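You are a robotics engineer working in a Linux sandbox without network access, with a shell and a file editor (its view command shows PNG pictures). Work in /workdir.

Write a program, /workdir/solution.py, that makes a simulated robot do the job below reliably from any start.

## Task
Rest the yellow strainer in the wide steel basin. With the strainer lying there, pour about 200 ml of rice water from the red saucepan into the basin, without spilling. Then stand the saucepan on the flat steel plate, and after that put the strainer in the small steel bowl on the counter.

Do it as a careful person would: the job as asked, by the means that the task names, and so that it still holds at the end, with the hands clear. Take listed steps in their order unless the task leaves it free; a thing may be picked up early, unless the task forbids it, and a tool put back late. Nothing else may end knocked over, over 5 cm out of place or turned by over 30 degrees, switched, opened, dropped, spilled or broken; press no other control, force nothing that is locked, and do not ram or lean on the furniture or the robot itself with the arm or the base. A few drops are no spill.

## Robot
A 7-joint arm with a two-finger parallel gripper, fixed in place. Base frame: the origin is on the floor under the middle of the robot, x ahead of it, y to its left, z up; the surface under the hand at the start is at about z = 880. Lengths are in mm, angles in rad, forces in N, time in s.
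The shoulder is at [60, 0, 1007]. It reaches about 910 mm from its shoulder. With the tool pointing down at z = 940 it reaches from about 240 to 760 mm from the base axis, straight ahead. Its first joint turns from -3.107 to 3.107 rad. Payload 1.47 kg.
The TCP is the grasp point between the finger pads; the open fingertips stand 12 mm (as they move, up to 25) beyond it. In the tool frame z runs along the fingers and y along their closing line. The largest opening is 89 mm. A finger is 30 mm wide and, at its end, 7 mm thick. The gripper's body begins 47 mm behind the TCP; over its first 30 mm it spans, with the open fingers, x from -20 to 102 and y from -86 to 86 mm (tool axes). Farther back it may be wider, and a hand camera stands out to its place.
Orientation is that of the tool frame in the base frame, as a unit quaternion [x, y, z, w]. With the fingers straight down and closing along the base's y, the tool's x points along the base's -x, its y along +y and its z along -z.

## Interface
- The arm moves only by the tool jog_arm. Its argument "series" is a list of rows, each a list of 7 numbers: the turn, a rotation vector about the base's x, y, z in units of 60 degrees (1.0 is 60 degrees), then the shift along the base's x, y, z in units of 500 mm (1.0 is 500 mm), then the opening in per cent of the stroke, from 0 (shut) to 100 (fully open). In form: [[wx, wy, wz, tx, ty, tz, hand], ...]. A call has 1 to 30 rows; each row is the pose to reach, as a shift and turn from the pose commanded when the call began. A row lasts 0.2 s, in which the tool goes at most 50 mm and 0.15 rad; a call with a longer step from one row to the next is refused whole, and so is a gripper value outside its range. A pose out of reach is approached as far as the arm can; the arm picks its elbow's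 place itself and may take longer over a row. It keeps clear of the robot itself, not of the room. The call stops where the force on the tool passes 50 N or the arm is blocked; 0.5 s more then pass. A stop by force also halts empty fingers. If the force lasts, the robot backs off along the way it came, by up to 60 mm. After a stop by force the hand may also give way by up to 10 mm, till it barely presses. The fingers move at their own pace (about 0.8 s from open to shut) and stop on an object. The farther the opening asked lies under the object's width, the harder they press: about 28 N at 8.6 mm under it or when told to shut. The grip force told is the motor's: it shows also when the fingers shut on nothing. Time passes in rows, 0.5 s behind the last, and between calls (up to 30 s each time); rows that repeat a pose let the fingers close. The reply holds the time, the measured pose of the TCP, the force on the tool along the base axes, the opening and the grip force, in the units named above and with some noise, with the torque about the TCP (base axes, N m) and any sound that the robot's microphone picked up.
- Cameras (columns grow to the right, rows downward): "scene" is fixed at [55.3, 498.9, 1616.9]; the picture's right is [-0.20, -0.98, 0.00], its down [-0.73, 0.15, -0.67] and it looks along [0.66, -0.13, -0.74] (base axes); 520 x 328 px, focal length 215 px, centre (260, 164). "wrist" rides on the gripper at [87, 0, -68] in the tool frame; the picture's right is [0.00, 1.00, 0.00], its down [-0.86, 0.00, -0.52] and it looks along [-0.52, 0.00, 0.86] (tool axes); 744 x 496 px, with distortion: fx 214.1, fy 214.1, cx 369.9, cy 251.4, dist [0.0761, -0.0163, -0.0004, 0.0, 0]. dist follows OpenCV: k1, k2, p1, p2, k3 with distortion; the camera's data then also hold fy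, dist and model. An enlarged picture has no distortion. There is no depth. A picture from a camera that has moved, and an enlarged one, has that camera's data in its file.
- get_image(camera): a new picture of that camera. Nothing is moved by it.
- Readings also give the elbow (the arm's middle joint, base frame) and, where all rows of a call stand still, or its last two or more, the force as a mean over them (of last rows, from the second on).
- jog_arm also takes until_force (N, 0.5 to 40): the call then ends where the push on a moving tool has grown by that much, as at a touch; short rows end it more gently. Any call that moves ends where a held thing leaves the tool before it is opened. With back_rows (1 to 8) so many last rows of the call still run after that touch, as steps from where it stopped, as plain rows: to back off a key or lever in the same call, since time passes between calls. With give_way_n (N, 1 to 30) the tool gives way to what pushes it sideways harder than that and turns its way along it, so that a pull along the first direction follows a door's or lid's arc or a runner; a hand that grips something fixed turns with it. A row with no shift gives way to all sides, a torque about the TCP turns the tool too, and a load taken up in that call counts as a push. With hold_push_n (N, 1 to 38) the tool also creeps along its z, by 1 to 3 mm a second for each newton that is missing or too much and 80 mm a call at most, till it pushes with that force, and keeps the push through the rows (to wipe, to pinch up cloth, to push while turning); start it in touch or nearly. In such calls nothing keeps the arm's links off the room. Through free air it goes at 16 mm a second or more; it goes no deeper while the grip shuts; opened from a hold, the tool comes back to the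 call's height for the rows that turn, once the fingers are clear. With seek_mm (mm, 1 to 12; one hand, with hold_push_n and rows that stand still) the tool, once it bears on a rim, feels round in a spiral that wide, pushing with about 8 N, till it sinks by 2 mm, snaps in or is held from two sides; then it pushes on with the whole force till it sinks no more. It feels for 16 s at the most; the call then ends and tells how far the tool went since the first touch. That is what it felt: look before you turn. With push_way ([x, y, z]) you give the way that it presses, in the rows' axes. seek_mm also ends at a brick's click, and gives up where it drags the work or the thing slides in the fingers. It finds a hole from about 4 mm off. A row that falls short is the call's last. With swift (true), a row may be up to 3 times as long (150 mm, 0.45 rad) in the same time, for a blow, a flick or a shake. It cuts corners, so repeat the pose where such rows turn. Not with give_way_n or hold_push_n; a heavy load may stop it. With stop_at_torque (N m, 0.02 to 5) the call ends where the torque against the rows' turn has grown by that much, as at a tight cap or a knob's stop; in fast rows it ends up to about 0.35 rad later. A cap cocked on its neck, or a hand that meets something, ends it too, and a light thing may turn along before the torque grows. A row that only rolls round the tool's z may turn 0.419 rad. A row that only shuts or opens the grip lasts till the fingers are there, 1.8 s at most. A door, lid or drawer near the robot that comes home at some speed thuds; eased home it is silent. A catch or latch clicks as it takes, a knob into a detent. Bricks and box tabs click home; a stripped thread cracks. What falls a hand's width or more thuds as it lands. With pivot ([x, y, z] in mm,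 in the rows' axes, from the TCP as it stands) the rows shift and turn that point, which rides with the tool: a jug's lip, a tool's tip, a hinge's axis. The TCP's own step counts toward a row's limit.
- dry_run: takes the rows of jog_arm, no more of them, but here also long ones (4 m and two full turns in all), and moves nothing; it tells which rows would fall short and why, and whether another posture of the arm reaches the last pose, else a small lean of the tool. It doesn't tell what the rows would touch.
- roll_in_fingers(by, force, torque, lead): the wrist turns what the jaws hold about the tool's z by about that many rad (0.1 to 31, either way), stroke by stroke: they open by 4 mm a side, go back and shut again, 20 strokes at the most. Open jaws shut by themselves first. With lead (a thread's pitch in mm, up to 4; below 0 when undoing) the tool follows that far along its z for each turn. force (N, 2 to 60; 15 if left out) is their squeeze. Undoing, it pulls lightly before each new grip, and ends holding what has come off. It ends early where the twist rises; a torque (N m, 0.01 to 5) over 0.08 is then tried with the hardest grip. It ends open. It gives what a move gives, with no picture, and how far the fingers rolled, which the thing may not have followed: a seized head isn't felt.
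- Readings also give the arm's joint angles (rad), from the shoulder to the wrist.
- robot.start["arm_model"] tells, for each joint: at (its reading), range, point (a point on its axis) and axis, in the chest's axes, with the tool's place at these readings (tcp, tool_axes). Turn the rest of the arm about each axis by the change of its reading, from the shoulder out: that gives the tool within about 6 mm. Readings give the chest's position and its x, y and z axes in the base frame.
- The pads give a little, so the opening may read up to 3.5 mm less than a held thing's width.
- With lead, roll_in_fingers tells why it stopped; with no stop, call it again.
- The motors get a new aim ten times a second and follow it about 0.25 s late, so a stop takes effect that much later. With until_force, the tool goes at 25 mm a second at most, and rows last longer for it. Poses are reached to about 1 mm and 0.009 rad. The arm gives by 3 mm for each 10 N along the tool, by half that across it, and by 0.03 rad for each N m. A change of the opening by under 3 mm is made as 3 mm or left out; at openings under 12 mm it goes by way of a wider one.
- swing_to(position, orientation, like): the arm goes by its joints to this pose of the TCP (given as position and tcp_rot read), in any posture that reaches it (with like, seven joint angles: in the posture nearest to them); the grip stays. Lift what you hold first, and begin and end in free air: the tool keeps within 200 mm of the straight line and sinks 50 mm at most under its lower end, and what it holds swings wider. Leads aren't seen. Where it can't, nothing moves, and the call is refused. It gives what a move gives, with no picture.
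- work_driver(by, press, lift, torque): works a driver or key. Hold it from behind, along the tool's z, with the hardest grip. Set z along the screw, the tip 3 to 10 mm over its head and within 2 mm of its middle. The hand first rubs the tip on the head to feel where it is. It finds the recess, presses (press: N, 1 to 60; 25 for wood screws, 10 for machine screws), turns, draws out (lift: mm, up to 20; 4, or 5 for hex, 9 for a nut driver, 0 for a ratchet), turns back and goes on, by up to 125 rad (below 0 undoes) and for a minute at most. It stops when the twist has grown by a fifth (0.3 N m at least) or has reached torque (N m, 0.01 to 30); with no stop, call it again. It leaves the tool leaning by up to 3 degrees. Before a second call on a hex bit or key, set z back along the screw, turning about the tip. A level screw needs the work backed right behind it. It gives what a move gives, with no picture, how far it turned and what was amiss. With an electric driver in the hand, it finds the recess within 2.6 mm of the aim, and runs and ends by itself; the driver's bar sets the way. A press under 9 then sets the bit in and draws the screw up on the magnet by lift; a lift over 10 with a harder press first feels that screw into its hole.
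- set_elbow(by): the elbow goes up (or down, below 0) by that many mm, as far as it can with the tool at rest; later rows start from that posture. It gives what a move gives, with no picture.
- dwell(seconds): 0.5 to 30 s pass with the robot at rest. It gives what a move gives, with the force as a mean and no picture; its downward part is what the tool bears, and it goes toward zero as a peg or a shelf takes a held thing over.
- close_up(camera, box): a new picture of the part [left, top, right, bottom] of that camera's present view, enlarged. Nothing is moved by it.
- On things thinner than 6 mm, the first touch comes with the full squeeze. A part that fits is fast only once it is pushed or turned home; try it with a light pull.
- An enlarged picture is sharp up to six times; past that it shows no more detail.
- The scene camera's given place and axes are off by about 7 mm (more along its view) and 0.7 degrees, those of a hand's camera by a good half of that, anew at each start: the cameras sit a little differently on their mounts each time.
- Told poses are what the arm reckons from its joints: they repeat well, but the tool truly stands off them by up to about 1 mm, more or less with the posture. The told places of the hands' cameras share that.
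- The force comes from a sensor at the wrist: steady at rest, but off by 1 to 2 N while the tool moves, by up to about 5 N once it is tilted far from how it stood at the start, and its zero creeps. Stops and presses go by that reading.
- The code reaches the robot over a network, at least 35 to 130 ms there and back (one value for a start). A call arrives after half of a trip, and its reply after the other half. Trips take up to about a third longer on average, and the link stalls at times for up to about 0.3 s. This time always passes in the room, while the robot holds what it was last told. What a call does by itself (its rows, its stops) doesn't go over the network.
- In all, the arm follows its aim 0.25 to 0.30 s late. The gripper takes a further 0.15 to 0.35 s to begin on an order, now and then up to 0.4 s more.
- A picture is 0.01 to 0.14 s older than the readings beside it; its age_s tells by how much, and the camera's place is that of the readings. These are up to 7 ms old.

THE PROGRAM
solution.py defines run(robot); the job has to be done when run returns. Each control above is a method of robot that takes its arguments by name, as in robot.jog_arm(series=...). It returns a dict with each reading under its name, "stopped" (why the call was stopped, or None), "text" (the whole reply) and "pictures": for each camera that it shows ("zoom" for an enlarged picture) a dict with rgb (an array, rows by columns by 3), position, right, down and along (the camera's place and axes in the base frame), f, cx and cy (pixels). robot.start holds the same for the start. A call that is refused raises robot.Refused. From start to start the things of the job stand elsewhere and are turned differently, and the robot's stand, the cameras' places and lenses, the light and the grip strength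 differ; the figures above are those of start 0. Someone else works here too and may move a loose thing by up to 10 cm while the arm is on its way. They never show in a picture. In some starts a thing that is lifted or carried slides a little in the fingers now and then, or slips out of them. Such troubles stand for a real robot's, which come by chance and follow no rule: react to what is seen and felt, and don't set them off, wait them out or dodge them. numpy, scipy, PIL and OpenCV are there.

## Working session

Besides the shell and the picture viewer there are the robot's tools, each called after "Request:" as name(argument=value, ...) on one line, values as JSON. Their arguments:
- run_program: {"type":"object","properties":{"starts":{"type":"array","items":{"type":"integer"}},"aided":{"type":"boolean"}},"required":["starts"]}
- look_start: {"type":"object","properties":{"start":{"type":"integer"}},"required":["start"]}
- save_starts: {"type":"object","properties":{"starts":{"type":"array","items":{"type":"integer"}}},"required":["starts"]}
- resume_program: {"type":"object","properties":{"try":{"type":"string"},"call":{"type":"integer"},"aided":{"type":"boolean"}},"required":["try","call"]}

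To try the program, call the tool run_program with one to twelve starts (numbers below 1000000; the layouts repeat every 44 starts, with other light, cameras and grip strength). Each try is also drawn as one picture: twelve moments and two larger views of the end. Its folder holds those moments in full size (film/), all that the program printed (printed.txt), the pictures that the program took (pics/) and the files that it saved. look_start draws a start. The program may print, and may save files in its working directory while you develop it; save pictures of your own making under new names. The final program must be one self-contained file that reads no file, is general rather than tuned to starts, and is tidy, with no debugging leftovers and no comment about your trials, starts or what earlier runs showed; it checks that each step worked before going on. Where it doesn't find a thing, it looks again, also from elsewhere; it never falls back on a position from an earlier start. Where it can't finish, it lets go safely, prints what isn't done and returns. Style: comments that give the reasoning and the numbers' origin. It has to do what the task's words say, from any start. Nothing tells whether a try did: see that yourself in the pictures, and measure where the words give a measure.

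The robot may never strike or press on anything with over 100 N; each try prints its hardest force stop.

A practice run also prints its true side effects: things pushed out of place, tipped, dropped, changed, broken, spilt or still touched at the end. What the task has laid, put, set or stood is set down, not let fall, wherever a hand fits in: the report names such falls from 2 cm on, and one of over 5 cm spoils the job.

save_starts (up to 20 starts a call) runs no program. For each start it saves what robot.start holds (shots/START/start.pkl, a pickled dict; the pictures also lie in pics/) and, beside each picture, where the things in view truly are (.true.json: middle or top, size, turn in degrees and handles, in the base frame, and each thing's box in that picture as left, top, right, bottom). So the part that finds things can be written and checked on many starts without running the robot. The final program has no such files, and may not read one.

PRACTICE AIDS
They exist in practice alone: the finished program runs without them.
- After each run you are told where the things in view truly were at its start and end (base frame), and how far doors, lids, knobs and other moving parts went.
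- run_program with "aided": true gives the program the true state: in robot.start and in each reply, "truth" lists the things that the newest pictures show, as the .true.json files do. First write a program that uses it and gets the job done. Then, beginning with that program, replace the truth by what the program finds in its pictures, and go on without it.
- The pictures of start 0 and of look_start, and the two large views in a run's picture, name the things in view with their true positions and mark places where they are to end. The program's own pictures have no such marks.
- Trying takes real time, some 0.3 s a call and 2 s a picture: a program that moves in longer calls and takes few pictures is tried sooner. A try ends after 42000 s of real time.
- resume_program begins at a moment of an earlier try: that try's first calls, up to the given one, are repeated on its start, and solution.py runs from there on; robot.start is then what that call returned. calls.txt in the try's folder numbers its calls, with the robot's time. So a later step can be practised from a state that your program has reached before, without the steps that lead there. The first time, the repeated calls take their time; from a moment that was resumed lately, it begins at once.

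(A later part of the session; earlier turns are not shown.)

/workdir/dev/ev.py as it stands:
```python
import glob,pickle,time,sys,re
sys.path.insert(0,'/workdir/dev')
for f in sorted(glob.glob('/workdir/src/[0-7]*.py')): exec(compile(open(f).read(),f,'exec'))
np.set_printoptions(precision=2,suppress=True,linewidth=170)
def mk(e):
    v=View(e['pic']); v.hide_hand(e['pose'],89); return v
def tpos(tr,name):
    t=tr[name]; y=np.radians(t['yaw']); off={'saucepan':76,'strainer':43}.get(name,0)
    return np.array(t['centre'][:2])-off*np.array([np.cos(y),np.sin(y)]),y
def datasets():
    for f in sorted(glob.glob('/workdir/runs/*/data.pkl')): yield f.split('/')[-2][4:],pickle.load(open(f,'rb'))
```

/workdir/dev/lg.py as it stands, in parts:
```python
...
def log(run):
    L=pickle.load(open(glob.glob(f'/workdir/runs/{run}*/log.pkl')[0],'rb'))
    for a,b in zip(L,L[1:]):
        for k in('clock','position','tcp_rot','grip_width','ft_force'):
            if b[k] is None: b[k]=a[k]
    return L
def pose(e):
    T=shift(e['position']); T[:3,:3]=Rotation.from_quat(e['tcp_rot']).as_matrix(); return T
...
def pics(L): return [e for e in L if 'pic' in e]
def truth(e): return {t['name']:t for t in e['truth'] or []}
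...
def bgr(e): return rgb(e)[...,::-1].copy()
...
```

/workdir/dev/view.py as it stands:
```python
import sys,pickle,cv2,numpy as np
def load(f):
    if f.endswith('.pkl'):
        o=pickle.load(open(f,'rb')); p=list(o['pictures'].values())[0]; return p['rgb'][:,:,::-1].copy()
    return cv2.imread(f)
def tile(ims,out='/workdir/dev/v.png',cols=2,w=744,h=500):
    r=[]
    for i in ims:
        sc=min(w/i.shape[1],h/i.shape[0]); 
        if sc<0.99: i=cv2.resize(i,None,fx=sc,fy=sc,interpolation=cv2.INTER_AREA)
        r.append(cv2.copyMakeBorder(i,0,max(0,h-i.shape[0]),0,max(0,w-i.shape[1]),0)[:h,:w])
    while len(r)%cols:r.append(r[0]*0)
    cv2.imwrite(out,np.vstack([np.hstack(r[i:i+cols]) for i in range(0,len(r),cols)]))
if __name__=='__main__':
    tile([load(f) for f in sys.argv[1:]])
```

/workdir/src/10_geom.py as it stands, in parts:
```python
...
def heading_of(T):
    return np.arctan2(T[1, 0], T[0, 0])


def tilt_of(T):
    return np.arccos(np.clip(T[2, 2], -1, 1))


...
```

```bash
cd /workdir && cat src/60_plan.py src/65_eyes.py
```

```text
# ---------------------------------------------------------------- grasps and stations

def strainer_grasps():
    """Tool poses in the strainer's frame, with their costs: a pinch across the handle.

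    130 mm from the cup the handle's sides are parallel, and the fingers stay outside
    the basin. Leaning with the camera up reaches farther.
    """
    return [(shift([130, 0, -2.5]) @ turn(flip * Z) @ DOWN @ turn(lean * Y) @ shift(-9.5 * Z), abs(lean))
            for flip in (0, np.pi) for lean in np.radians([0, 20, 35])]


def pan_grasps():
    """Tool poses in the pan's frame, with their costs: a pinch on the wall beside the handle.

    The pads take next to no twist, so on the handle the full pan would swing down. On the
    wall it hangs by PAN_HANG, which the tool's lean makes up for. The pan pours away from
    the hand, so the hand stays on the handle's half or near it.
    """
    return [(turn(side * where * Z) @ shift(PAN_PINCH) @ turn(PAN_HANG * Y) @ turn(flip * Z) @ DOWN
             @ turn(lean * Y), 2 * lean + 0.4 * abs(where - np.pi / 2))
            for side in (1, -1) for where in np.radians([60, 90, 115])
            for flip in (np.pi / 2, -np.pi / 2) for lean in np.radians([0, 20, 35])]


def pick_station(frame, grasp):
    """Tool poses: 60 mm back along the fingers, the grasp, and lifted a little."""
    tool = frame @ grasp
    return np.array([tool @ shift(-60 * Z), tool, shift(25 * Z) @ tool])


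def set_down_station(frames, hover):
    """For each resting frame: that many mm above it, then the frame itself."""
    return np.stack([shift(hover * Z) @ frames, frames], 1)


def strainer_station(vessel, centre):
    """The strainer in a vessel, for every heading.

    In the basin the cup goes in the middle. The bowl is so narrow that the loop meets
    the rim: 9 mm more that way lays it on the rim safely, with the cup hanging inside.
    """
    aside = -9 if vessel.radius < LOOP_TIP + 10 else 0
    frames = resting_in(vessel, centre, centre + circle(aside, n=24)[:, :2], np.arange(24) * np.pi / 12)
    return set_down_station(frames, COUNTER + vessel.height + STRAINER.height + 20 - frames[0, 2, 3])


def plate_station(centre):
    """The pan on the plate, for every heading; off the middle only to be within reach."""
    inward = (SHOULDER[:2] - centre) / polar(centre)[1]
    frames = np.array([standing(centre + off * inward, heading, COUNTER + FLOOR)
                       for off in (0, 15) for heading in np.arange(24) * np.pi / 12])
    return set_down_station(frames, PLATE.height + 20), np.repeat([0, 1.0], 24)


def pouring_frames(lip, heading, side, tilts, heights):
    """Pan frames tilted about the lip, which points along heading; side is the lip's bearing on the pan."""
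    T = np.tile(np.eye(4), (len(tilts), 1, 1))
    T[:, :3, :3] = Rotation.from_euler("ZY", np.c_[np.full(len(tilts), heading), tilts]).as_matrix()
    T[:, :2, 3], T[:, 2, 3] = lip, heights
    return T @ shift([-PAN.radius, 0, -PAN.height]) @ turn(-side * Z)


def pour_station(centre, grasp, tilts, room):
    """The pan at these tilts, with its lip over the basin's middle, for every heading.

    It comes in high, is weighed well clear of the rim, and pours from as low as it can go,
    since water that falls far splashes out.
    """
    side = np.arctan2(-grasp[1, 3], -grasp[0, 3])
    inward = (SHOULDER[:2] - centre) / polar(centre)[1]
    choices, costs = [], []
    for off in (0, 25):
        for heading in np.arange(24) * np.pi / 12:
            frames = pouring_frames(centre + off * inward, heading, side, tilts, 0.0)
            heights = room.overlap(apply(frames, BODIES[PAN])) + np.r_[30, 16, np.full(len(tilts) - 2, 3)]
            frames[:, 2, 3] += heights
            choices.append(frames)
            costs.append(off / 25 + max(0, heights[-2] - COUNTER - BASIN.height - 50) / 5)
    return np.array(choices), np.array(costs)


def water_kept(tilts):
    """How many ml the pan keeps at each tilt: what lies lower than its lip."""
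    radius, floor, (lip_radius, lip_height) = PAN_INSIDE
    x = np.linspace(-radius, radius, 201)
    depth = np.maximum(0, lip_height - floor - np.outer(np.tan(tilts), lip_radius - x))
    return depth @ (2 * np.sqrt(radius ** 2 - x ** 2)) * (x[1] - x[0]) / 1000


def tilt_keeping(ml):
    tilts = np.radians(np.arange(80, 0, -1.0))
    return np.interp(ml, water_kept(tilts), tilts)


class Planner:
    """Rates stations, and takes the arm to the best one by a way that is clear."""

    def __init__(self, arm):
        self.arm = arm
        self.kinematics = arm.kinematics

    def rate(self, tools, body, room):
        """A cost for each choice of tool poses (choices, poses, 4, 4); infinite if it won't do."""
        points = apply(tools, body)
        costs = np.where(room.overlap(points).max(1) < 0, room.crowding(points).max(1), np.inf)
        clear = np.isfinite(costs)
        if clear.any():
            goals = tools[clear].reshape(-1, 4, 4)
            q = self.kinematics.natural(goals)
            slack = self.kinematics.slack(q, goals, body[::3]).reshape(clear.sum(), -1).min(1)
            twist = np.abs(q[:, 6]).reshape(clear.sum(), -1).max(1)
            strain = 0.15 * twist + 15 * np.maximum(0, 0.6 - slack) ** 2
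            costs[clear] += np.where(slack > LEAST_SLACK, strain, np.inf)
        return costs

    def way_up(self, pose, body):
        """Poses from this one to travelling height: straight up while in reach, then inward."""
        terms = np.tile(to_arm_terms(pose), (2, 7, 1))
        rise = max(0, TRAVEL - apply(pose, body)[:, 2].min())
        terms[0, :, 2] += np.linspace(rise, 0, 7)
        terms[1, :, 2] += rise
        terms[1, :, 1] -= 25 * np.arange(7)
        poses = from_arm_terms(terms.reshape(-1, 6))
        slack = self.kinematics.slack(self.kinematics.natural(poses), poses, body[::3])
        up, inward = np.minimum(slack, 0.25).reshape(2, 7).argmax(1)
        return [pose, poses[up], poses[7 + inward]]

    def routes(self, goal, body):
        """Lists of ways to the goal: up, round the robot directly or by a middle radius, down."""
        begin = self.arm.pose
        if np.linalg.norm(goal[:3, 3] - begin[:3, 3]) < 30 and angle_between(begin, goal) < 0.3:
            yield [line(begin, goal)]
        up, down = self.way_up(begin, body), self.way_up(goal, body)[::-1]
        for radius in (None, 450, 380, 530):
            terms = to_arm_terms(np.array([up[-1], down[0]]))
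            terms[:, 1] = radius or terms[:, 1]
            poses = [*up, *from_arm_terms(terms), *down]
            yield [arc(A, B) for A, B in zip(poses, poses[1:])
                   if not np.allclose(A, B, atol=0.01)] or [line(begin, goal)]

    def go(self, tools, costs, body, room, pace=BRISK):
        """Go to the first pose of the cheapest choice that can be followed; returns that choice."""
        for i in np.argsort(costs)[:10]:
            if not np.isfinite(costs[i]):
                break
            onward = [line(A, B) for A, B in zip(tools[i], tools[i, 1:])]
            rated = []
            for ways in self.routes(tools[i, 0], body):
                poses = sampled(ways, 15, 0.06)
                points = apply(poses, body)
                # Leaving a station, the hand may begin inside the margins, but not go deeper.
                if room.overlap(points).max() <= max(0, room.overlap(apply(self.arm.pose, body))):
                    rated.append((room.crowding(points).sum() + 0.1 * len(poses), ways))
            for _, ways in sorted(rated, key=lambda route: route[0]):
                poses = sampled(ways + onward)
                if self.arm.slack_along(poses, body[::3]) > LEAST_SLACK and self.arm.robot_agrees(poses):
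                    self.arm.follow(ways, pace)
                    return i
        raise Trouble("there is no clear way within reach")
# ---------------------------------------------------------------- keeping track of the things

class Worker:
    """The arm, its hand camera, and what is known of the things."""

    def __init__(self, robot):
        self.robot = robot
        self.arm = Arm(robot)
        self.planner = Planner(self.arm)
        self.frames = {}             # where each thing stands that is not in the hand
        self.held = None             # the thing in the hand, and
        self.grasp = None            # the tool's pose in that thing's frame
        self.camera_error = np.zeros(6)
        self.first_picture, self.first_pose = robot.start["pictures"]["wrist"], self.arm.pose
        self.mount = apply(np.linalg.inv(self.first_pose), self.first_picture["position"])
        along = np.asarray(self.first_picture["along"]) @ self.first_pose[:3, :3]
        self.nadir = np.arctan2(-along[0], along[2])     # the lean that points the camera down

    def place(self, thing):
        return self.frames[thing][:2, 3]

    def distance(self, thing, other):
        return np.linalg.norm(self.place(thing) - self.place(other))

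    def room(self, *without):
        return Room({thing: frame for thing, frame in self.frames.items() if thing not in without})

    def body(self, thing, grasp):
        """Points of the hand and of the thing in it, if any, in the tool frame."""
        if thing is None:
            return hand_body(self.arm.opening)
        return np.concatenate([hand_body(OPENING[thing]), apply(np.linalg.inv(grasp), BODIES[thing])])

    def go(self, tools, costs=0.0, without=()):
        """Take the hand to the best of a station's choices, and return that choice."""
        body = self.body(self.held, self.grasp)
        costs = costs + self.planner.rate(tools, body, self.room(*without))
        return tools[self.planner.go(tools, costs, body, self.room(), GENTLE if self.held is PAN else BRISK)]

    # ---- pictures

    def view_of(self, picture, tool):
        view = View(picture)
        view.correct(self.camera_error)
        view.hide_hand(tool, self.arm.width)
        return view

    def hide_held(self, view, tool):
        if self.held:
            frame, points = tool @ np.linalg.inv(self.grasp), BODIES[self.held]
            handle = points[:, 0] > self.held.radius - 1
            view.hide(apply(frame, points[~handle][::3]), 5)
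            view.hide(apply(frame, points[handle]), 5)
        return view

    def glance(self):
        """A new picture of the room. It also shows how the held thing sits in the fingers."""
        tool = self.arm.measured()
        view = self.view_of(self.robot.get_image(camera="wrist")["pictures"]["wrist"], tool)
        if self.held:
            if self.arm.width < GRIPPED[self.held] / 4:
                raise Trouble(f"the {self.held.name} slipped out")
            believed = tool @ np.linalg.inv(self.grasp)
            seen = (find_pan_in_hand if self.held is PAN else find_strainer_in_hand)(view, believed, self.grasp)
            # Smaller changes than these are within what the fits themselves are off.
            if seen is not None and displacement(self.held, believed, seen) > (3 if self.held is PAN else 12):
                self.grasp = np.linalg.inv(seen) @ tool
        return self.hide_held(view, tool)

    def camera_above(self, azimuth, radius, z, lean):
        """The tool pose that puts the camera there, leaning outward by that much."""
        T = turn(azimuth * Z) @ turn(-lean * Y) @ DOWN
        T[:3, 3] = [SHOULDER[0] + radius * np.cos(azimuth), SHOULDER[1] + radius * np.sin(azimuth), z]
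        return T @ shift(-self.mount)

    # ---- finding the things

    def unfold(self):
        """Swing from wherever the arm is into the elbow-up posture, high over the counter."""
        azimuth = polar(self.arm.pose[:3, 3])[0]
        for radius, z in ((450, 1400), (400, 1350), (500, 1320), (380, 1450)):
            if self.arm.swing(self.camera_above(azimuth, radius, z, self.nadir)):
                return
        raise Trouble("the arm finds no way into its working posture")

    def survey(self):
        """Find all five things from high up, and calibrate the camera on their rims."""
        self.unfold()
        self.camera_error, views = np.zeros(6), []
        # Four views take in all that the arm can reach; a second round looks from elsewhere.
        for azimuths, radius in (((-0.8, -0.15, 0.5, 1.15), 450), ((-1.1, -0.45, 0.2, 0.85, 1.5), 560)):
            for azimuth in azimuths[::1 if polar(self.arm.pose[:3, 3])[0] < 0.2 else -1]:
                self.arm.follow([arc(self.arm.pose, self.camera_above(azimuth, radius, 1420, self.nadir))])
                views.append(self.glance())
            places = find_vessels(views)
            self.frames = {vessel: standing(xy) for vessel, xy in places.items()}
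            self.frames[STRAINER] = find_strainer_anywhere(views)
            missing = [thing.name for thing in BODIES if self.frames.get(thing) is None]
            if not missing:
                views.append(self.view_of(self.first_picture, self.first_pose))
                self.camera_error = mounting_error(views, places)
                return
        raise Trouble("not found: " + ", ".join(missing))

    def viewpoints(self, xy):
        """Tool poses from which to look at a place, and how poor each one's view is."""
        azimuth, radius = polar(xy)
        sideways = np.array([0, -90, 90, -180, 180]) / radius
        if self.held is PAN:                             # it stays level, so only the twist is free
            options = np.stack(np.meshgrid(
                azimuth + sideways, radius - np.array([-30, 50, 130, 210, 290]),
                TRAVEL + self.grasp[2, 3] + np.array([10, 70]), np.arange(-5, 6) * 0.5,
                *to_arm_terms(self.grasp)[4:]), -1).reshape(-1, 6)
            tools = from_arm_terms(options[options[:, 1] > 280])
        else:
            tools = np.array([self.camera_above(azimuth + aside, near, 1280,
                                                self.nadir - 0.2 + np.arctan2(radius - near, 340))
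                              for aside in sideways
                              for near in np.clip(radius - np.array([30, -60, 120]), 380, 680)])
        # Any picture serves as a template for what the hand and its load hide.
        template = self.hide_held(self.view_of(self.first_picture, self.first_pose), self.first_pose)
        rings = np.concatenate([circle(60, n=12), circle(110, n=24), circle(170, n=12)])
        rings += np.r_[xy, COUNTER + 50]
        seen = template.sample(apply(self.first_pose @ np.linalg.inv(tools), rings))[0]
        rays = rings - apply(tools, self.mount[None])
        steep = rays[..., 2] ** 2 / (rays ** 2).sum(-1)
        twisting = np.abs(to_arm_terms(tools)[:, 3] - to_arm_terms(self.arm.pose)[3])
        return tools, 10 * (1 - (seen * steep).mean(1)) + 0.2 * twisting

    def recognise(self, view, thing):
        """The frame of a thing that is within MOVED of where it was, or None."""
        near = self.place(thing)
        if thing is STRAINER:
            return self.recognise_strainer(view, near)
        others = {other: self.place(other) for other in self.frames
                  if other not in (thing, STRAINER) and self.distance(thing, other) > 60}
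        if thing is PAN:
            return find_pan(view, near, MOVED, others, FLOOR if self.distance(PAN, PLATE) < 60 else 0.0)
        found = find_rim(view, thing, near, MOVED, others)
        return found and standing(found[0])

    def recognise_strainer(self, view, near):
        """It lies in a vessel or stands on the counter; where its cup is tells which."""
        vessels = [vessel for vessel in self.frames if vessel is not STRAINER]
        for vessel in sorted(vessels, key=lambda vessel: self.distance(STRAINER, vessel)):
            if self.distance(STRAINER, vessel) < MOVED + vessel.radius:
                frame = self.recognise(view, vessel)
                if frame is not None:
                    self.frames[vessel] = frame
                    frame = find_strainer_in(view, vessel, self.place(vessel))
                if frame is not None:
                    return frame
        frame = find_strainer_on_counter(view, near - MOVED - 200, near + MOVED + 200)
        if frame is not None and all(np.linalg.norm(frame[:2, 3] - self.place(vessel)) > vessel.radius
                                     for vessel in vessels):
            return frame
        return None

    def locate(self, thing):
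        """Look at a thing from close by, and again from elsewhere till it is found."""
        tools, costs = self.viewpoints(self.place(thing))
        for _ in range(4):
            pose = self.go(tools[:, None], costs)[0]
            frame = self.recognise(self.glance(), thing)
            if frame is not None:
                self.frames[thing] = frame
                return
            costs = costs + 5 * (np.linalg.norm(tools[:, :3, 3] - pose[:3, 3], axis=1) < 80)
        raise Trouble(f"the {thing.name} is not to be seen")

    def approach(self, thing, station):
        """Find a thing and go to its station; returns the tool poses chosen there.

        A last glance tells whether the thing was moved meanwhile, or the load has slid.
        """
        doubted = None
        self.locate(thing)
        for _ in range(TRIES):
            tools, grasp = self.go(*station()), self.grasp
            shows = presence(self.glance(), thing, self.frames[thing])
            confirmed = doubted is not None and displacement(thing, doubted, self.frames[thing]) < 6
            if shows is not None and shows < 0.45 and not confirmed:
                doubted = self.frames[thing]
                self.locate(thing)
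            elif grasp is self.grasp:
                return tools
        raise Trouble(f"things won't keep still by the {thing.name}")
```

```bash
cd /workdir && cat src/70_job.py dev/hook.py dev/lg.py
```

```text
# ---------------------------------------------------------------- the job

class Job(Worker):
    """The steps. Each can be begun again after trouble, and checks its own result."""

    def __init__(self, robot):
        super().__init__(robot)
        self.water = USUAL_FILL      # ml in the pan
        self.poured = 0.0            # ml in the basin

    # ---- taking and setting down

    def rate_grasps(self, thing, grasps, stations):
        """Pick poses and their costs, counting the best way to serve each later station."""
        picks = np.array([pick_station(self.frames[thing], grasp) for grasp, _ in grasps])
        costs = self.planner.rate(picks, hand_body(OPENING[thing]), self.room(thing))
        for i, (grasp, cost) in enumerate(grasps):
            costs[i] += cost
            for station in stations:
                if np.isfinite(costs[i]):
                    tools, extra, without = station(grasp)
                    rated = self.planner.rate(tools, self.body(thing, grasp), self.room(thing, *without))
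                    costs[i] += (rated + extra).min()
        return picks, costs, [thing]

    def take(self, thing, grasps, stations):
        """Grasp a thing in a way that suits the later stations, and lift it; returns its weight."""
        arm = self.arm
        arm.grip(OPENING[thing])
        hover, tool, lifted = self.approach(thing, lambda: self.rate_grasps(thing, grasps, stations))
        unloaded = arm.weigh(0.5)
        if not arm.feel(tool, 6, mm=5):
            arm.grip(0)
            arm.rest(0.5)
            if abs(arm.width - GRIPPED[thing]) < 6:
                self.held, self.grasp = thing, np.linalg.inv(self.frames.pop(thing)) @ tool
                arm.move(lifted, CREEP)
                weight = arm.weigh(0.5) - unloaded
                self.glance()
                return weight
            arm.grip(OPENING[thing])
        arm.move(hover, GENTLE)
        raise Trouble(f"the fingers missed the {thing.name}")

    def set_down(self, tool, force):
        """Lower what is held till it bears, open, and draw the hand back."""
        arm = self.arm
        if arm.feel(shift(12 * Z) @ tool, force + 1.5, mm=5):
            raise Trouble(f"the {self.held.name} met something on the way down")
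        arm.feel(shift(-12 * Z) @ tool, force, mm=1.5)
        self.release()

    def release(self):
        arm = self.arm
        self.frames[self.held] = arm.pose @ np.linalg.inv(self.grasp)
        arm.grip(OPENING[self.held])
        arm.rest(0.5)
        self.held = self.grasp = None
        arm.move(arm.pose @ shift(-60 * Z), GENTLE)

    # ---- the strainer

    def strainer_lies_in(self, vessel):
        return (self.distance(STRAINER, vessel) < vessel.radius - 35
                and self.frames[STRAINER][2, 3] < COUNTER + vessel.height + 12)

    def lay_strainer(self, vessel, shun=np.zeros(2)):
        """Move the strainer into a vessel, its handle turned away from the direction shun."""
        def station(grasp):
            frames = strainer_station(vessel, self.place(vessel))
            return frames @ grasp, 3 * np.maximum(0, 0.5 + frames[:, 0, :2, 0] @ shun), [vessel]

        if self.held is not STRAINER:
            self.take(STRAINER, strainer_grasps(), [station])
        self.set_down(self.approach(vessel, lambda: station(self.grasp))[1], 1.5)
        self.locate(STRAINER)
        if not self.strainer_lies_in(vessel):
            raise Trouble(f"the strainer does not lie in the {vessel.name}")

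    def rest_strainer_in_basin(self):
        """The strainer's handle has to point away from where the pan will come from."""
        if self.held is None:
            self.locate(PAN)
            grasps = pan_grasps()
            grasp = grasps[self.rate_grasps(PAN, grasps, [self.pouring, self.on_plate])[1].argmin()][0]
            tools, costs, without = self.pouring(grasp)
            costs = costs + self.planner.rate(tools, self.body(PAN, grasp), self.room(PAN, *without))
            side = tools[costs.argmin(), 0, :2, 3] - self.place(BASIN)
            self.pan_side = side / np.linalg.norm(side)
        self.lay_strainer(BASIN, self.pan_side)

    def put_strainer_in_bowl(self):
        self.lay_strainer(BOWL)

    # ---- the pan

    def tilts(self):
        """Level, the tilt for weighing, and on to somewhat more than the pour will need."""
        most = tilt_keeping(self.water + self.poured - WANTED - 50)
        return np.r_[0, np.linspace(WEIGHING_TILT, most, 5)]

    def pouring(self, grasp):
        frames, costs = pour_station(self.place(BASIN), grasp, self.tilts(), self.room(PAN))
        return frames @ grasp, costs, [BASIN]

    def on_plate(self, grasp):
        frames, costs = plate_station(self.place(PLATE))
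        return frames @ grasp, costs, [PLATE]

    def take_pan(self, stations):
        if self.held is not PAN:
            self.water = (self.take(PAN, pan_grasps(), stations) - EMPTY_PAN) / NEWTON_PER_ML

    def pour(self):
        """Tip, tilt back and weigh; first well short of the amount, then the rest.

        The force sensor's error changes with the tool's tilt, so all weighings are made
        in one pose. Each tip also tells how full the pan really is.
        """
        arm = self.arm
        self.take_pan([self.pouring, self.on_plate])
        tools, tilts = self.approach(BASIN, lambda: self.pouring(self.grasp)), self.tilts()

        def tilt(begin, end, rate, hold=0):
            """From one tilt to another at that many degrees a second, after a hold in seconds."""
            rows = int(np.ceil(np.degrees(abs(end - begin)) / rate / ROW))
            angles = np.r_[np.full(round(hold / ROW), begin), np.linspace(begin, end, max(rows, 1) + 1)[1:]]
            arm.run(through(tools, np.interp(angles, tilts, np.arange(len(tilts)))))

        tilt(0, WEIGHING_TILT, 8)
        weight = arm.weigh(2)
        for _ in range(TRIES):
            missing = WANTED - self.poured
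            if missing < 12:
                break
            first = max(WEIGHING_TILT, tilt_keeping(self.water) - np.radians(3))
            last = min(tilts[-1], tilt_keeping(self.water - (missing - 45 if missing > 100 else missing)))
            tilt(WEIGHING_TILT, first, 9)
            tilt(first, last, 3)
            tilt(last, WEIGHING_TILT, 12, hold=1.6)
            before, weight = weight, arm.weigh(2)
            self.poured += (before - weight) / NEWTON_PER_ML
            print(f"  tip {np.degrees(last):.1f} water {self.water:.0f} -> kept {water_kept([last])[0]:.0f} poured {self.poured:.0f}")
            self.water = water_kept([last])[0]
        tilt(WEIGHING_TILT, 0, 8)
        if self.poured < WANTED - 25:
            raise Trouble(f"only {self.poured:.0f} ml are poured")

    def stand_pan_on_plate(self):
        self.take_pan([self.on_plate])
        self.set_down(self.approach(PLATE, lambda: self.on_plate(self.grasp))[1], 4)
        self.locate(PAN)
        if self.distance(PAN, PLATE) > 28:
            raise Trouble("the saucepan does not stand on the plate")

    # ---- trouble

    def recover(self):
        """Get back to a state from which a step can begin."""
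        arm = self.arm
        arm.rest(1)
        if self.held and arm.width < GRIPPED[self.held] / 4:
            self.frames[self.held] = arm.pose @ np.linalg.inv(self.grasp)
            self.held = self.grasp = None

    def attempt(self, step):
        for tries_left in reversed(range(TRIES)):
            try:
                return step()
            except Trouble as trouble:
                print("  TROUBLE", trouble)
                self.recover()
                if not tries_left:
                    raise


def run(robot):
    job = Job(robot)
    for step in (job.survey, job.rest_strainer_in_basin, job.pour, job.stand_pan_on_plate, job.put_strainer_in_bowl):
        job.attempt(step)


# ---- dev hook
import pickle, inspect, traceback, time
np.set_printoptions(precision=2,suppress=True,linewidth=170)
LOG=[]; TRUTH={}
class Spy:
    def __init__(s,r): s._r=r; s.start=r.start; s.Refused=r.Refused; s.clock=0; s.note(r.start); s.last={k:r.start[k] for k in('clock','position','tcp_rot','grip_width','ft_force','joint angles')}
    def note(s,o):
        for t in o.get('truth') or []: TRUTH[t['name']]=t
        s.clock=o.get('clock',s.clock)
    def __getattr__(s,n):
        f=getattr(s._r,n)
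        def g(**k):
            o=f(**k)
            st=[x.function for x in inspect.stack(0)[1:9] if x.function not in('g','run','<module>','<lambda>','w')]
            if n=='dry_run':
                if 'would fall short' in o: print('  DRY',o[:200])
                return o
            s.note(o)
            e={q:o.get(q) for q in('clock','position','tcp_rot','grip_width','grasp_force','ft_force','mean force','moment','joint angles','stopped','truth')}; e['call']=n; s.last={**getattr(s,'last',{}),**{k:v for k,v in e.items() if v is not None and k in('clock','position','tcp_rot','grip_width','ft_force','joint angles')}}; e.update(s.last); e['stack']=st
            if o.get('pictures'):
                p=dict(list(o['pictures'].values())[0]); p['rgb']=cv2.imencode('.png',p['rgb'])[1]; e['pic']=p
                e['job']=dict(frames={k.name:v.copy() for k,v in JOB.frames.items()},held=JOB.held and JOB.held.name,grasp=JOB.grasp,err=JOB.camera_error)
            LOG.append(e)
            if o.get('stopped') and 'set_down' not in st: print('  STOP',st[:4],o['stopped'][:90])
            if 'sound' in o['text'].lower() or 'heard' in o['text'].lower(): print('  SOUND',st[:4],[l for l in o['text'].split('\n') if 'sound' in l.lower() or 'heard' in l.lower()])
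            return o
        return g
def tp(name):
    t=TRUTH.get(name)
    if not t: return None
    y=np.radians(t['yaw']); off={'saucepan':76,'strainer':43}.get(name,0)
    return np.array(t['centre'][:2])-off*np.array([np.cos(y),np.sin(y)]),y
def spy(cls,name,fn):
    f=getattr(cls,name)
    def w(s,*a,**k):
        r=f(s,*a,**k); fn(s,r,*a,**k); return r
    setattr(cls,name,w)
def _loc(j,r,thing,*a,**k):
    F=j.frames[thing]; t=tp(thing.name)
    bad=t is not None and np.linalg.norm(F[:2,3]-t[0])>5
    if VERB or bad: print(f'{j.robot.clock:5.0f} loc {thing.name[-6:]} {F[:3,3].round()} h{np.degrees(heading_of(F)):.0f} t{np.degrees(tilt_of(F)):.0f}', '' if t is None else f"err {np.linalg.norm(F[:2,3]-t[0]):.0f} {np.degrees(wrap(heading_of(F)-t[1])) if thing in(PAN,STRAINER) else 0:.0f} t{TRUTH[thing.name].get('tilt')}")
def _take(j,r,thing,*a,**k):
    g=j.grasp; t=to_arm_terms(g)
    print(f'{j.robot.clock:5.0f} took {thing.name} phi{np.degrees(np.arctan2(g[1,3],g[0,3])):.0f} lean{np.degrees(t[4:]).round()} w{j.arm.width} {r:.2f}N g{j.arm.reply["grasp_force"]}')
VERB=0
_pres=presence
def presence(v,t,f):
    r=_pres(v,t,f); PRES.append(t.name.split()[-1][:3]+('-' if r is None else f'{r:.1f}')); return r
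PRES=[]
_gl=Worker.glance
def _g(s):
    g=s.grasp; r=_gl(s)
    if g is not s.grasp:
        d=g@np.linalg.inv(s.grasp); m=displacement(s.held,np.eye(4),d)
        if m>6: print(f'{s.robot.clock:5.0f} slid {s.held.name} {(g[:3,3]-s.grasp[:3,3]).round()} {np.degrees(tilt_of(d)):.0f}deg')
    return r
Worker.glance=_g
spy(Job,'locate',_loc); spy(Job,'take',_take)
_init=Job.__init__
def _i(s,r):
    global JOB; JOB=s; _init(s,r)
Job.__init__=_i
_run=run
def run(robot):
    r=Spy(robot)
    try: _run(r)
    except Exception: print(traceback.format_exc()[-700:])
    finally: print('end',round(r.clock),len(LOG),'calls',sum('pic' in e for e in LOG),'pics',*PRES); pickle.dump(LOG,open('log.pkl','wb'))
exec(open('/workdir/dev/ev.py').read())
from view import tile
def log(run):
    L=pickle.load(open(glob.glob(f'/workdir/runs/{run}*/log.pkl')[0],'rb'))
    for a,b in zip(L,L[1:]):
        for k in('clock','position','tcp_rot','grip_width','ft_force'):
            if b[k] is None: b[k]=a[k]
    return L
def pose(e):
    T=shift(e['position']); T[:3,:3]=Rotation.from_quat(e['tcp_rot']).as_matrix(); return T
def rgb(e): return cv2.imdecode(e['pic']['rgb'],1)
def view(e,hide=True):
    v=View({**e['pic'],'rgb':rgb(e)}); v.correct(e['job']['err'])
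    if hide: v.hide_hand(pose(e),e['grip_width'])
    return v
def pics(L): return [e for e in L if 'pic' in e]
def truth(e): return {t['name']:t for t in e['truth'] or []}
def draw(im,v,P,col=(0,0,255)):
    for u in v.project(P).reshape(-1,2): cv2.circle(im,(int(round(u[0]*16)),int(round(u[1]*16))),16,col,-1,cv2.LINE_AA,4)
def bgr(e): return rgb(e)[...,::-1].copy()
if __name__=='__main__' and len(sys.argv)>1 and sys.argv[0].endswith('lg.py'):
    L=log(sys.argv[1]); a,b=(int(x) for x in sys.argv[2:4]) if len(sys.argv)>3 else (0,9999); n=-1
    for i,e in enumerate(L):
        n+='pic' in e
        if a<=e['clock']<=b: print(i,f"{e['clock']:.0f}",e['call'][:3],n if 'pic' in e else '',[s for s in e['stack'] if s not in('jog','follow')][:2],np.round(e['position']).astype(int),e['grip_width'],e.get('mean force') or e['ft_force'],(e['stopped'] or '')[:30])
```

```bash
cd /workdir && ls runs | tail -12; python3 dev/lg.py 018_start1 0 140 | head -70; cat dev/ev.py dev/view.py
```

```text
015_start3
016_start0
016_start17
016_start3
016_start4
017_start0
017_start17
017_start3
018_start0
018_start1
018_start2
018_start3
0 3 swi  ['swing', 'unfold'] [ 332  308 1297] 88.9 [-0.7, 0.1, 0.5] 
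1 5 jog  ['survey', 'attempt'] [ 227  375 1317] 88.9 [-0.4, 0.1, 0.4] 
2 5 get 0 ['glance', '_g'] [ 227  375 1317] 88.9 [-0.4, 0.1, 0.4] 
3 8 jog  ['survey', 'attempt'] [ 421  197 1317] 88.9 [0.1, 0.0, 0.5] 
4 8 get 1 ['glance', '_g'] [ 421  197 1317] 88.9 [0.1, 0.0, 0.5] 
5 10 jog  ['survey', 'attempt'] [ 466  -62 1317] 88.9 [0.0, -0.4, 0.4] 
6 10 get 2 ['glance', '_g'] [ 466  -62 1317] 88.9 [0.0, -0.4, 0.4] 
7 13 jog  ['survey', 'attempt'] [ 346 -295 1317] 88.9 [0.1, 0.3, 0.5] 
8 13 get 3 ['glance', '_g'] [ 346 -295 1317] 88.9 [0.1, 0.3, 0.5] 
9 17 jog  ['go', 'go'] [ 324 -273 1317] 88.9 [0.1, -0.2, 0.4] 
10 23 jog  ['go', 'go'] [ 235  337 1182] 88.9 [-0.2, -0.2, 0.5] 
11 24 jog  ['go', 'go'] [ 276  415 1182] 88.9 [-0.2, -0.3, 0.8] 
12 24 get 4 ['glance', '_g'] [ 276  415 1182] 88.9 [-0.2, -0.3, 0.8] 
13 28 jog  ['grip', 'take'] [ 275  414 1182] 48.0 [0.01, -0.26, 0.48] 
14 33 jog  ['go', 'go'] [ 414  -30 1181] 48.0 [0.0, -0.2, 0.4] 
15 33 get 5 ['glance', '_g'] [ 414  -30 1181] 48.0 [0.0, -0.2, 0.4] 
16 36 jog  ['go', 'go'] [ 580 -136 1031] 48.0 [-0.6, -0.2, 0.3] 
17 37 jog  ['go', 'go'] [ 581 -136  986] 48.0 [0.1, -0.6, 0.1] 
18 37 get 6 ['glance', '_g'] [ 581 -136  986] 48.0 [0.1, -0.6, 0.1] 
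19 39 dwe  ['rest', 'weigh'] [ 580 -136  986] 48.0 [-0.01, -0.57, 0.2] 
20 42 jog  ['feel', 'take'] [ 580 -136  926] 48.0 [-0.4, 0.0, 0.7] 
21 44 jog  ['grip', 'take'] [ 580 -136  926] 25.3 [-0.42, -0.05, 0.7] 
22 45 dwe  ['rest', 'take'] [ 580 -136  926] 25.3 [-0.44, -0.07, 0.72] 
23 47 jog  ['move', 'take'] [ 580 -136  952] 25.3 [-0.3, -0.2, 0.2] 
24 48 dwe  ['rest', 'weigh'] [ 580 -135  951] 25.3 [-0.31, -0.1, 0.28] 
25 48 get 7 ['glance', '_g'] [ 580 -135  951] 25.3 [-0.3, -0.1, 0.3] 
26 50 jog  ['go', 'go'] [ 580 -136 1057] 25.5 [-0.3, -0.2, 0.0] 
27 53 jog  ['go', 'go'] [ 364  155 1198] 25.5 [0.1, -0.1, 0.3] 
28 53 get 8 ['glance', '_g'] [ 364  155 1198] 25.5 [0.1, -0.1, 0.3] 
29 56 jog  ['go', 'go'] [ 438  265 1104] 25.5 [-0.3, -0.3, 0.2] 
30 57 jog  ['go', 'go'] [ 438  265 1066] 25.5 [-0.4, -0.5, 0.1] 
31 57 get 9 ['glance', '_g'] [ 438  265 1066] 25.5 [-0.4, -0.5, 0.1] 
32 59 jog  ['feel', 'set_down'] [ 438  266 1045] 25.5 [0.1, -0.2, 0.0] stopped in row 6: the force on
33 60 dwe  ['rest', 'recover'] [ 438  265 1045] 25.5 [0.01, -0.01, 0.25] 
34 62 jog  ['go', 'go'] [ 438  265 1105] 25.5 [0.1, 0.0, 0.2] 
35 64 jog  ['go', 'go'] [ 364  154 1199] 25.5 [0.0, -0.4, 0.2] 
36 64 get 10 ['glance', '_g'] [ 364  154 1199] 25.5 [0.0, -0.4, 0.2] 
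37 66 jog  ['go', 'go'] [ 438  264 1104] 25.5 [-0.2, -0.2, 0.2] 
38 68 jog  ['go', 'go'] [ 438  264 1067] 25.5 [-0.4, -0.1, 0.2] 
39 68 get 11 ['glance', '_g'] [ 438  264 1067] 25.5 [-0.4, -0.1, 0.2] 
40 70 jog  ['feel', 'set_down'] [ 438  265 1044] 25.5 [-0.1, 0.0, 0.2] stopped in row 7: the force on
41 71 dwe  ['rest', 'recover'] [ 438  265 1044] 25.5 [-0.15, -0.07, 0.15] 
42 73 jog  ['go', 'go'] [ 437  264 1106] 25.5 [-0.1, -0.3, 0.2] 
43 75 jog  ['go', 'go'] [ 365  154 1199] 25.5 [0.2, 0.0, 0.2] 
44 75 get 12 ['glance', '_g'] [ 365  154 1199] 25.5 [0.2, 0.0, 0.2] 
45 77 jog  ['go', 'go'] [ 439  265 1106] 25.5 [-0.4, -0.2, 0.1] 
46 78 jog  ['go', 'go'] [ 439  264 1067] 25.5 [0.2, 0.0, 0.4] 
47 78 get 13 ['glance', '_g'] [ 439  264 1067] 25.5 [0.2, 0.0, 0.4] 
48 80 jog  ['feel', 'set_down'] [ 439  265 1042] 25.5 [0.1, 0.0, 0.4] stopped in row 7: the force on
49 82 dwe  ['rest', 'recover'] [ 439  265 1042] 25.5 [0.19, 0.03, 0.4] 
50 83 jog  ['go', 'go'] [ 438  265 1104] 25.5 [0.2, -0.6, 0.0] 
51 86 jog  ['go', 'go'] [ 365  154 1198] 25.5 [0.2, 0.1, 0.5] 
52 86 get 14 ['glance', '_g'] [ 365  154 1198] 25.5 [0.2, 0.1, 0.5] 
53 88 jog  ['go', 'go'] [ 438  265 1104] 25.5 [-0.1, 0.0, 0.2] 
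54 89 jog  ['go', 'go'] [ 438  265 1066] 25.5 [-0.1, -0.5, 0.5] 
55 89 get 15 ['glance', '_g'] [ 438  265 1066] 25.5 [-0.1, -0.5, 0.5] 
56 91 jog  ['feel', 'set_down'] [ 438  266 1055] 25.5 [0.0, -0.3, 0.2] stopped in row 5: the force on
57 92 dwe  ['rest', 'recover'] [ 438  266 1055] 25.5 [0.02, -0.25, 0.25] 
58 94 jog  ['go', 'go'] [ 438  266 1104] 25.5 [0.4, -0.1, 0.0] 
59 96 jog  ['go', 'go'] [ 364  154 1199] 25.5 [0.3, -0.6, 0.2] 
60 96 get 16 ['glance', '_g'] [ 364  154 1199] 25.5 [0.3, -0.6, 0.2] 
61 98 jog  ['go', 'go'] [ 438  266 1104] 25.5 [0.1, -0.5, 0.6] 
62 99 jog  ['go', 'go'] [ 438  266 1067] 25.5 [0.2, -0.4, 0.7] 
63 99 get 17 ['glance', '_g'] [ 438  266 1067] 25.5 [0.2, -0.4, 0.7] 
64 102 jog  ['feel', 'set_down'] [ 439  266 1044] 25.5 [0.3, -0.1, 0.1] stopped in row 7: the force on
65 103 dwe  ['rest', 'recover'] [ 439  266 1045] 25.5 [0.29, -0.19, 0.21] 
import glob,pickle,time,sys,re
sys.path.insert(0,'/workdir/dev')
for f in sorted(glob.glob('/workdir/src/[0-7]*.py')): exec(compile(open(f).read(),f,'exec'))
np.set_printoptions(precision=2,suppress=True,linewidth=170)
def mk(e):
    v=View(e['pic']); v.hide_hand(e['pose'],89); return v
def tpos(tr,name):
    t=tr[name]; y=np.radians(t['yaw']); off={'saucepan':76,'strainer':43}.get(name,0)
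    return np.array(t['centre'][:2])-off*np.array([np.cos(y),np.sin(y)]),y
def datasets():
    for f in sorted(glob.glob('/workdir/runs/*/data.pkl')): yield f.split('/')[-2][4:],pickle.load(open(f,'rb'))
import sys,pickle,cv2,numpy as np
def load(f):
    if f.endswith('.pkl'):
        o=pickle.load(open(f,'rb')); p=list(o['pictures'].values())[0]; return p['rgb'][:,:,::-1].copy()
    return cv2.imread(f)
def tile(ims,out='/workdir/dev/v.png',cols=2,w=744,h=500):
    r=[]
    for i in ims:
        sc=min(w/i.shape[1],h/i.shape[0]); 
        if sc<0.99: i=cv2.resize(i,None,fx=sc,fy=sc,interpolation=cv2.INTER_AREA)
        r.append(cv2.copyMakeBorder(i,0,max(0,h-i.shape[0]),0,max(0,w-i.shape[1]),0)[:h,:w])
    while len(r)%cols:r.append(r[0]*0)
    cv2.imwrite(out,np.vstack([np.hstack(r[i:i+cols]) for i in range(0,len(r),cols)]))
if __name__=='__main__':
    tile([load(f) for f in sys.argv[1:]])
```

```bash
cd /workdir && python3 - <<'E'
exec(open('dev/lg.py').read().split("if __name__")[0])
for r in ['018_start0','018_start1','018_start2','018_start3']:
    L=log(r)
    for i,e in enumerate(L):
        if 'feel' in e['stack']: print(r,i,e['stack'][:3],np.round(e['position']),e['ft_force'],e['stopped'])
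E
ls runs/018_start1; sed -n 30,42p runs/018_start1/calls.txt | cut -c1-300
```

```text
018_start0 18 ['jog', 'feel', 'take'] [ 362. -322.  927.] [-0.2, 0.0, 0.0] None
018_start0 30 ['jog', 'feel', 'set_down'] [ 334. -182.  991.] [0.9, 0.6, -0.2] None
018_start0 31 ['jog', 'feel', 'set_down'] [ 335. -182.  979.] [0.9, 0.7, 0.4] stopped in row 10: the force on the tool changed by as much as was asked; the commanded pose now lies on the row's line, as far along as the tool got
018_start0 44 ['jog', 'feel', 'take'] [622.  48. 941.] [-0.7, -0.4, 0.1] None
018_start0 86 ['jog', 'feel', 'set_down'] [466. 384. 971.] [-1.2, 0.3, -5.9] None
018_start0 87 ['jog', 'feel', 'set_down'] [466. 384. 958.] [-1.7, -0.1, -3.4] stopped in row 12: the force on the tool changed by as much as was asked; the commanded pose now lies on the row's line, as far along as the tool got
018_start0 102 ['jog', 'feel', 'take'] [ 330. -189.  977.] [-0.9, -0.5, 0.0] None
018_start0 118 ['jog', 'feel', 'set_down'] [ 665. -112.  957.] [-0.4, 2.4, 0.3] None
018_start0 119 ['jog', 'feel', 'set_down'] [ 665. -112.  948.] [-0.7, 2.1, 0.8] stopped in row 9: the force on the tool changed by as much as was asked; the commanded pose now lies on the row's line, as far along as the tool got
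018_start1 20 ['jog', 'feel', 'take'] [ 580. -136.  926.] [-0.4, 0.0, 0.7] None
018_start1 32 ['jog', 'feel', 'set_down'] [ 438.  266. 1045.] [0.1, -0.2, 0.0] stopped in row 6: the force on the tool changed by as much as was asked; the commanded pose now lies on the row's line, as far along as the tool got
018_start1 40 ['jog', 'feel', 'set_down'] [ 438.  265. 1044.] [-0.1, 0.0, 0.2] stopped in row 7: the force on the tool changed by as much as was asked; the commanded pose now lies on the row's line, as far along as the tool got
018_start1 48 ['jog', 'feel', 'set_down'] [ 439.  265. 1042.] [0.1, 0.0, 0.4] stopped in row 7: the force on the tool changed by as much as was asked; the commanded pose now lies on the row's line, as far along as the tool got
018_start1 56 ['jog', 'feel', 'set_down'] [ 438.  266. 1055.] [0.0, -0.3, 0.2] stopped in row 5: the force on the tool changed by as much as was asked; the commanded pose now lies on the row's line, as far along as the tool got
018_start1 64 ['jog', 'feel', 'set_down'] [ 439.  266. 1044.] [0.3, -0.1, 0.1] stopped in row 7: the force on the tool changed by as much as was asked; the commanded pose now lies on the row's line, as far along as the tool got
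018_start2 18 ['jog', 'feel', 'take'] [708. 192. 926.] [0.0, 0.2, 0.4] None
018_start2 30 ['jog', 'feel', 'set_down'] [546. 240. 989.] [0.0, 0.3, 0.1] None
018_start2 31 ['jog', 'feel', 'set_down'] [546. 240. 984.] [-0.3, 0.4, 0.7] stopped in row 5: the force on the tool changed by as much as was asked; the commanded pose now lies on the row's line, as far along as the tool got
018_start2 45 ['jog', 'feel', 'take'] [192. 448. 942.] [0.0, 0.3, 0.1] None
018_start2 84 ['jog', 'feel', 'set_down'] [120. 627. 962.] [-0.1, -0.1, -6.2] None
018_start2 85 ['jog', 'feel', 'set_down'] [120. 627. 948.] [0.0, 0.5, -4.2] stopped in row 13: the force on the tool changed by as much as was asked; the commanded pose now lies on the row's line, as far along as the tool got
018_start2 102 ['jog', 'feel', 'take'] [556. 240. 977.] [-0.3, -0.1, 0.3] None
018_start2 116 ['jog', 'feel', 'set_down'] [462. 480. 956.] [0.2, 0.2, 0.7] None
018_start2 117 ['jog', 'feel', 'set_down'] [463. 480. 953.] [0.6, -0.1, 0.3] stopped in row 4: the force on the tool changed by as much as was asked; the commanded pose now lies on the row's line, as far along as the tool got
018_start3 26 ['jog', 'feel', 'take'] [ 404. -715.  925.] [-0.3, -0.1, 0.6] None
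018_start3 41 ['jog', 'feel', 'set_down'] [ 508. -349.  987.] [0.0, -0.3, 0.8] None
018_start3 42 ['jog', 'feel', 'set_down'] [ 509. -349.  976.] [-0.2, 0.0, 1.2] stopped in row 9: the force on the tool changed by as much as was asked; the commanded pose now lies on the row's line, as far along as the tool got
018_start3 56 ['jog', 'feel', 'take'] [486. 151. 942.] [-0.3, -0.6, 0.8] None
018_start3 91 ['jog', 'feel', 'set_down'] [302. 472. 958.] [-0.1, -0.7, -6.6] None
018_start3 92 ['jog', 'feel', 'set_down'] [302. 472. 946.] [0.0, -0.3, -5.1] stopped in row 11: the force on the tool changed by as much as was asked; the commanded pose now lies on the row's line, as far along as the tool got
018_start3 106 ['jog', 'feel', 'take'] [ 505. -353.  976.] [-0.1, -0.1, 0.6] None
018_start3 122 ['jog', 'feel', 'set_down'] [722. -97. 957.] [0.3, -0.2, 0.3] None
018_start3 123 ['jog', 'feel', 'set_down'] [721. -97. 933.] [-0.4, -0.3, 0.9] stopped in row 16: the force on the tool changed by as much as was asked; the commanded pose now lies on the row's line, as far along as the tool got
calls.txt
film
film.png
log.pkl
pics
printed.txt
solution.py
30 48.0 s dry_run
31 49.6 s jog_arm
32 53.4 s jog_arm
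33 53.5 s get_image
34 53.7 s dry_run
35 55.9 s jog_arm
36 56.8 s jog_arm
37 56.9 s get_image
38 58.8 s jog_arm
39 60.4 s dwell
40 60.5 s dry_run
41 61.9 s jog_arm
42 64.0 s jog_arm
```

```bash
cd /workdir && python3 - <<'E'
exec(open('dev/lg.py').read().split("if __name__")[0])
L=log('018_start1')
P=pics(L)
for n in (8,9,10):
    e=P[n]; print(n,{k:(np.round(t['centre']),t.get('yaw'),t.get('tilt')) for k,t in truth(e).items() if k in('strainer','steel basin','saucepan','steel bowl')}); print({k:v[:3,3].round() for k,v in e['job']['frames'].items()})
    T=pose(e)@np.linalg.inv(e['job']['grasp']); print(T[:3,3],np.degrees(heading_of(T)),np.degrees(tilt_of(T)))
import glob
fs=sorted(glob.glob('runs/018_start1/film/*')); print(fs)
tile([bgr(P[8]),bgr(P[9]),cv2.imread(fs[5]),cv2.imread(fs[-1])])
E
```

```text
8 {'strainer': (array([ 312.,  127., 1108.]), 27.0, 37), 'steel basin': (array([378., 160., 919.]), -66.0, 0), 'saucepan': (array([361., 541., 922.]), 53.0, 0), 'steel bowl': (array([496., 374., 906.]), -27.0, 0)}
{'steel basin': array([377., 160., 880.]), 'steel plate': array([232., 765., 880.]), 'saucepan': array([315., 481., 880.]), 'steel bowl': array([496., 378., 880.])}
[ 250.73   97.28 1170.03] 26.819882318400722 9.548504113890063
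9 {'strainer': (array([418., 229., 966.]), 60.0, 48), 'steel basin': (array([378., 160., 919.]), -66.0, 0), 'saucepan': (array([361., 541., 922.]), 53.0, 0), 'steel bowl': (array([496., 374., 906.]), -27.0, 0)}
{'steel basin': array([378., 160., 880.]), 'steel plate': array([232., 765., 880.]), 'saucepan': array([315., 481., 880.]), 'steel bowl': array([496., 378., 880.])}
[ 377.26  160.42 1018.57] 59.91247534321356 18.331921863023112
10 {'strainer': (array([ 310.,  126., 1111.]), 27.0, 35), 'steel basin': (array([378., 160., 919.]), -66.0, 0), 'saucepan': (array([361., 541., 922.]), 53.0, 0), 'steel bowl': (array([496., 374., 906.]), -27.0, 0)}
{'steel basin': array([378., 160., 880.]), 'steel plate': array([232., 765., 880.]), 'saucepan': array([315., 481., 880.]), 'steel bowl': array([496., 378., 880.])}
[ 250.73   96.43 1170.42] 26.913643630398315 9.601037700183275
['runs/018_start1/film/00_0s.png', 'runs/018_start1/film/01_10s.png', 'runs/018_start1/film/02_16s.png', 'runs/018_start1/film/03_28s.png', 'runs/018_start1/film/04_42s.png', 'runs/018_start1/film/05_53s.png', 'runs/018_start1/film/06_59s.png', 'runs/018_start1/film/07_70s.png', 'runs/018_start1/film/08_80s.png', 'runs/018_start1/film/09_91s.png', 'runs/018_start1/film/10_96s.png', 'runs/018_start1/film/11_103s.png']
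```

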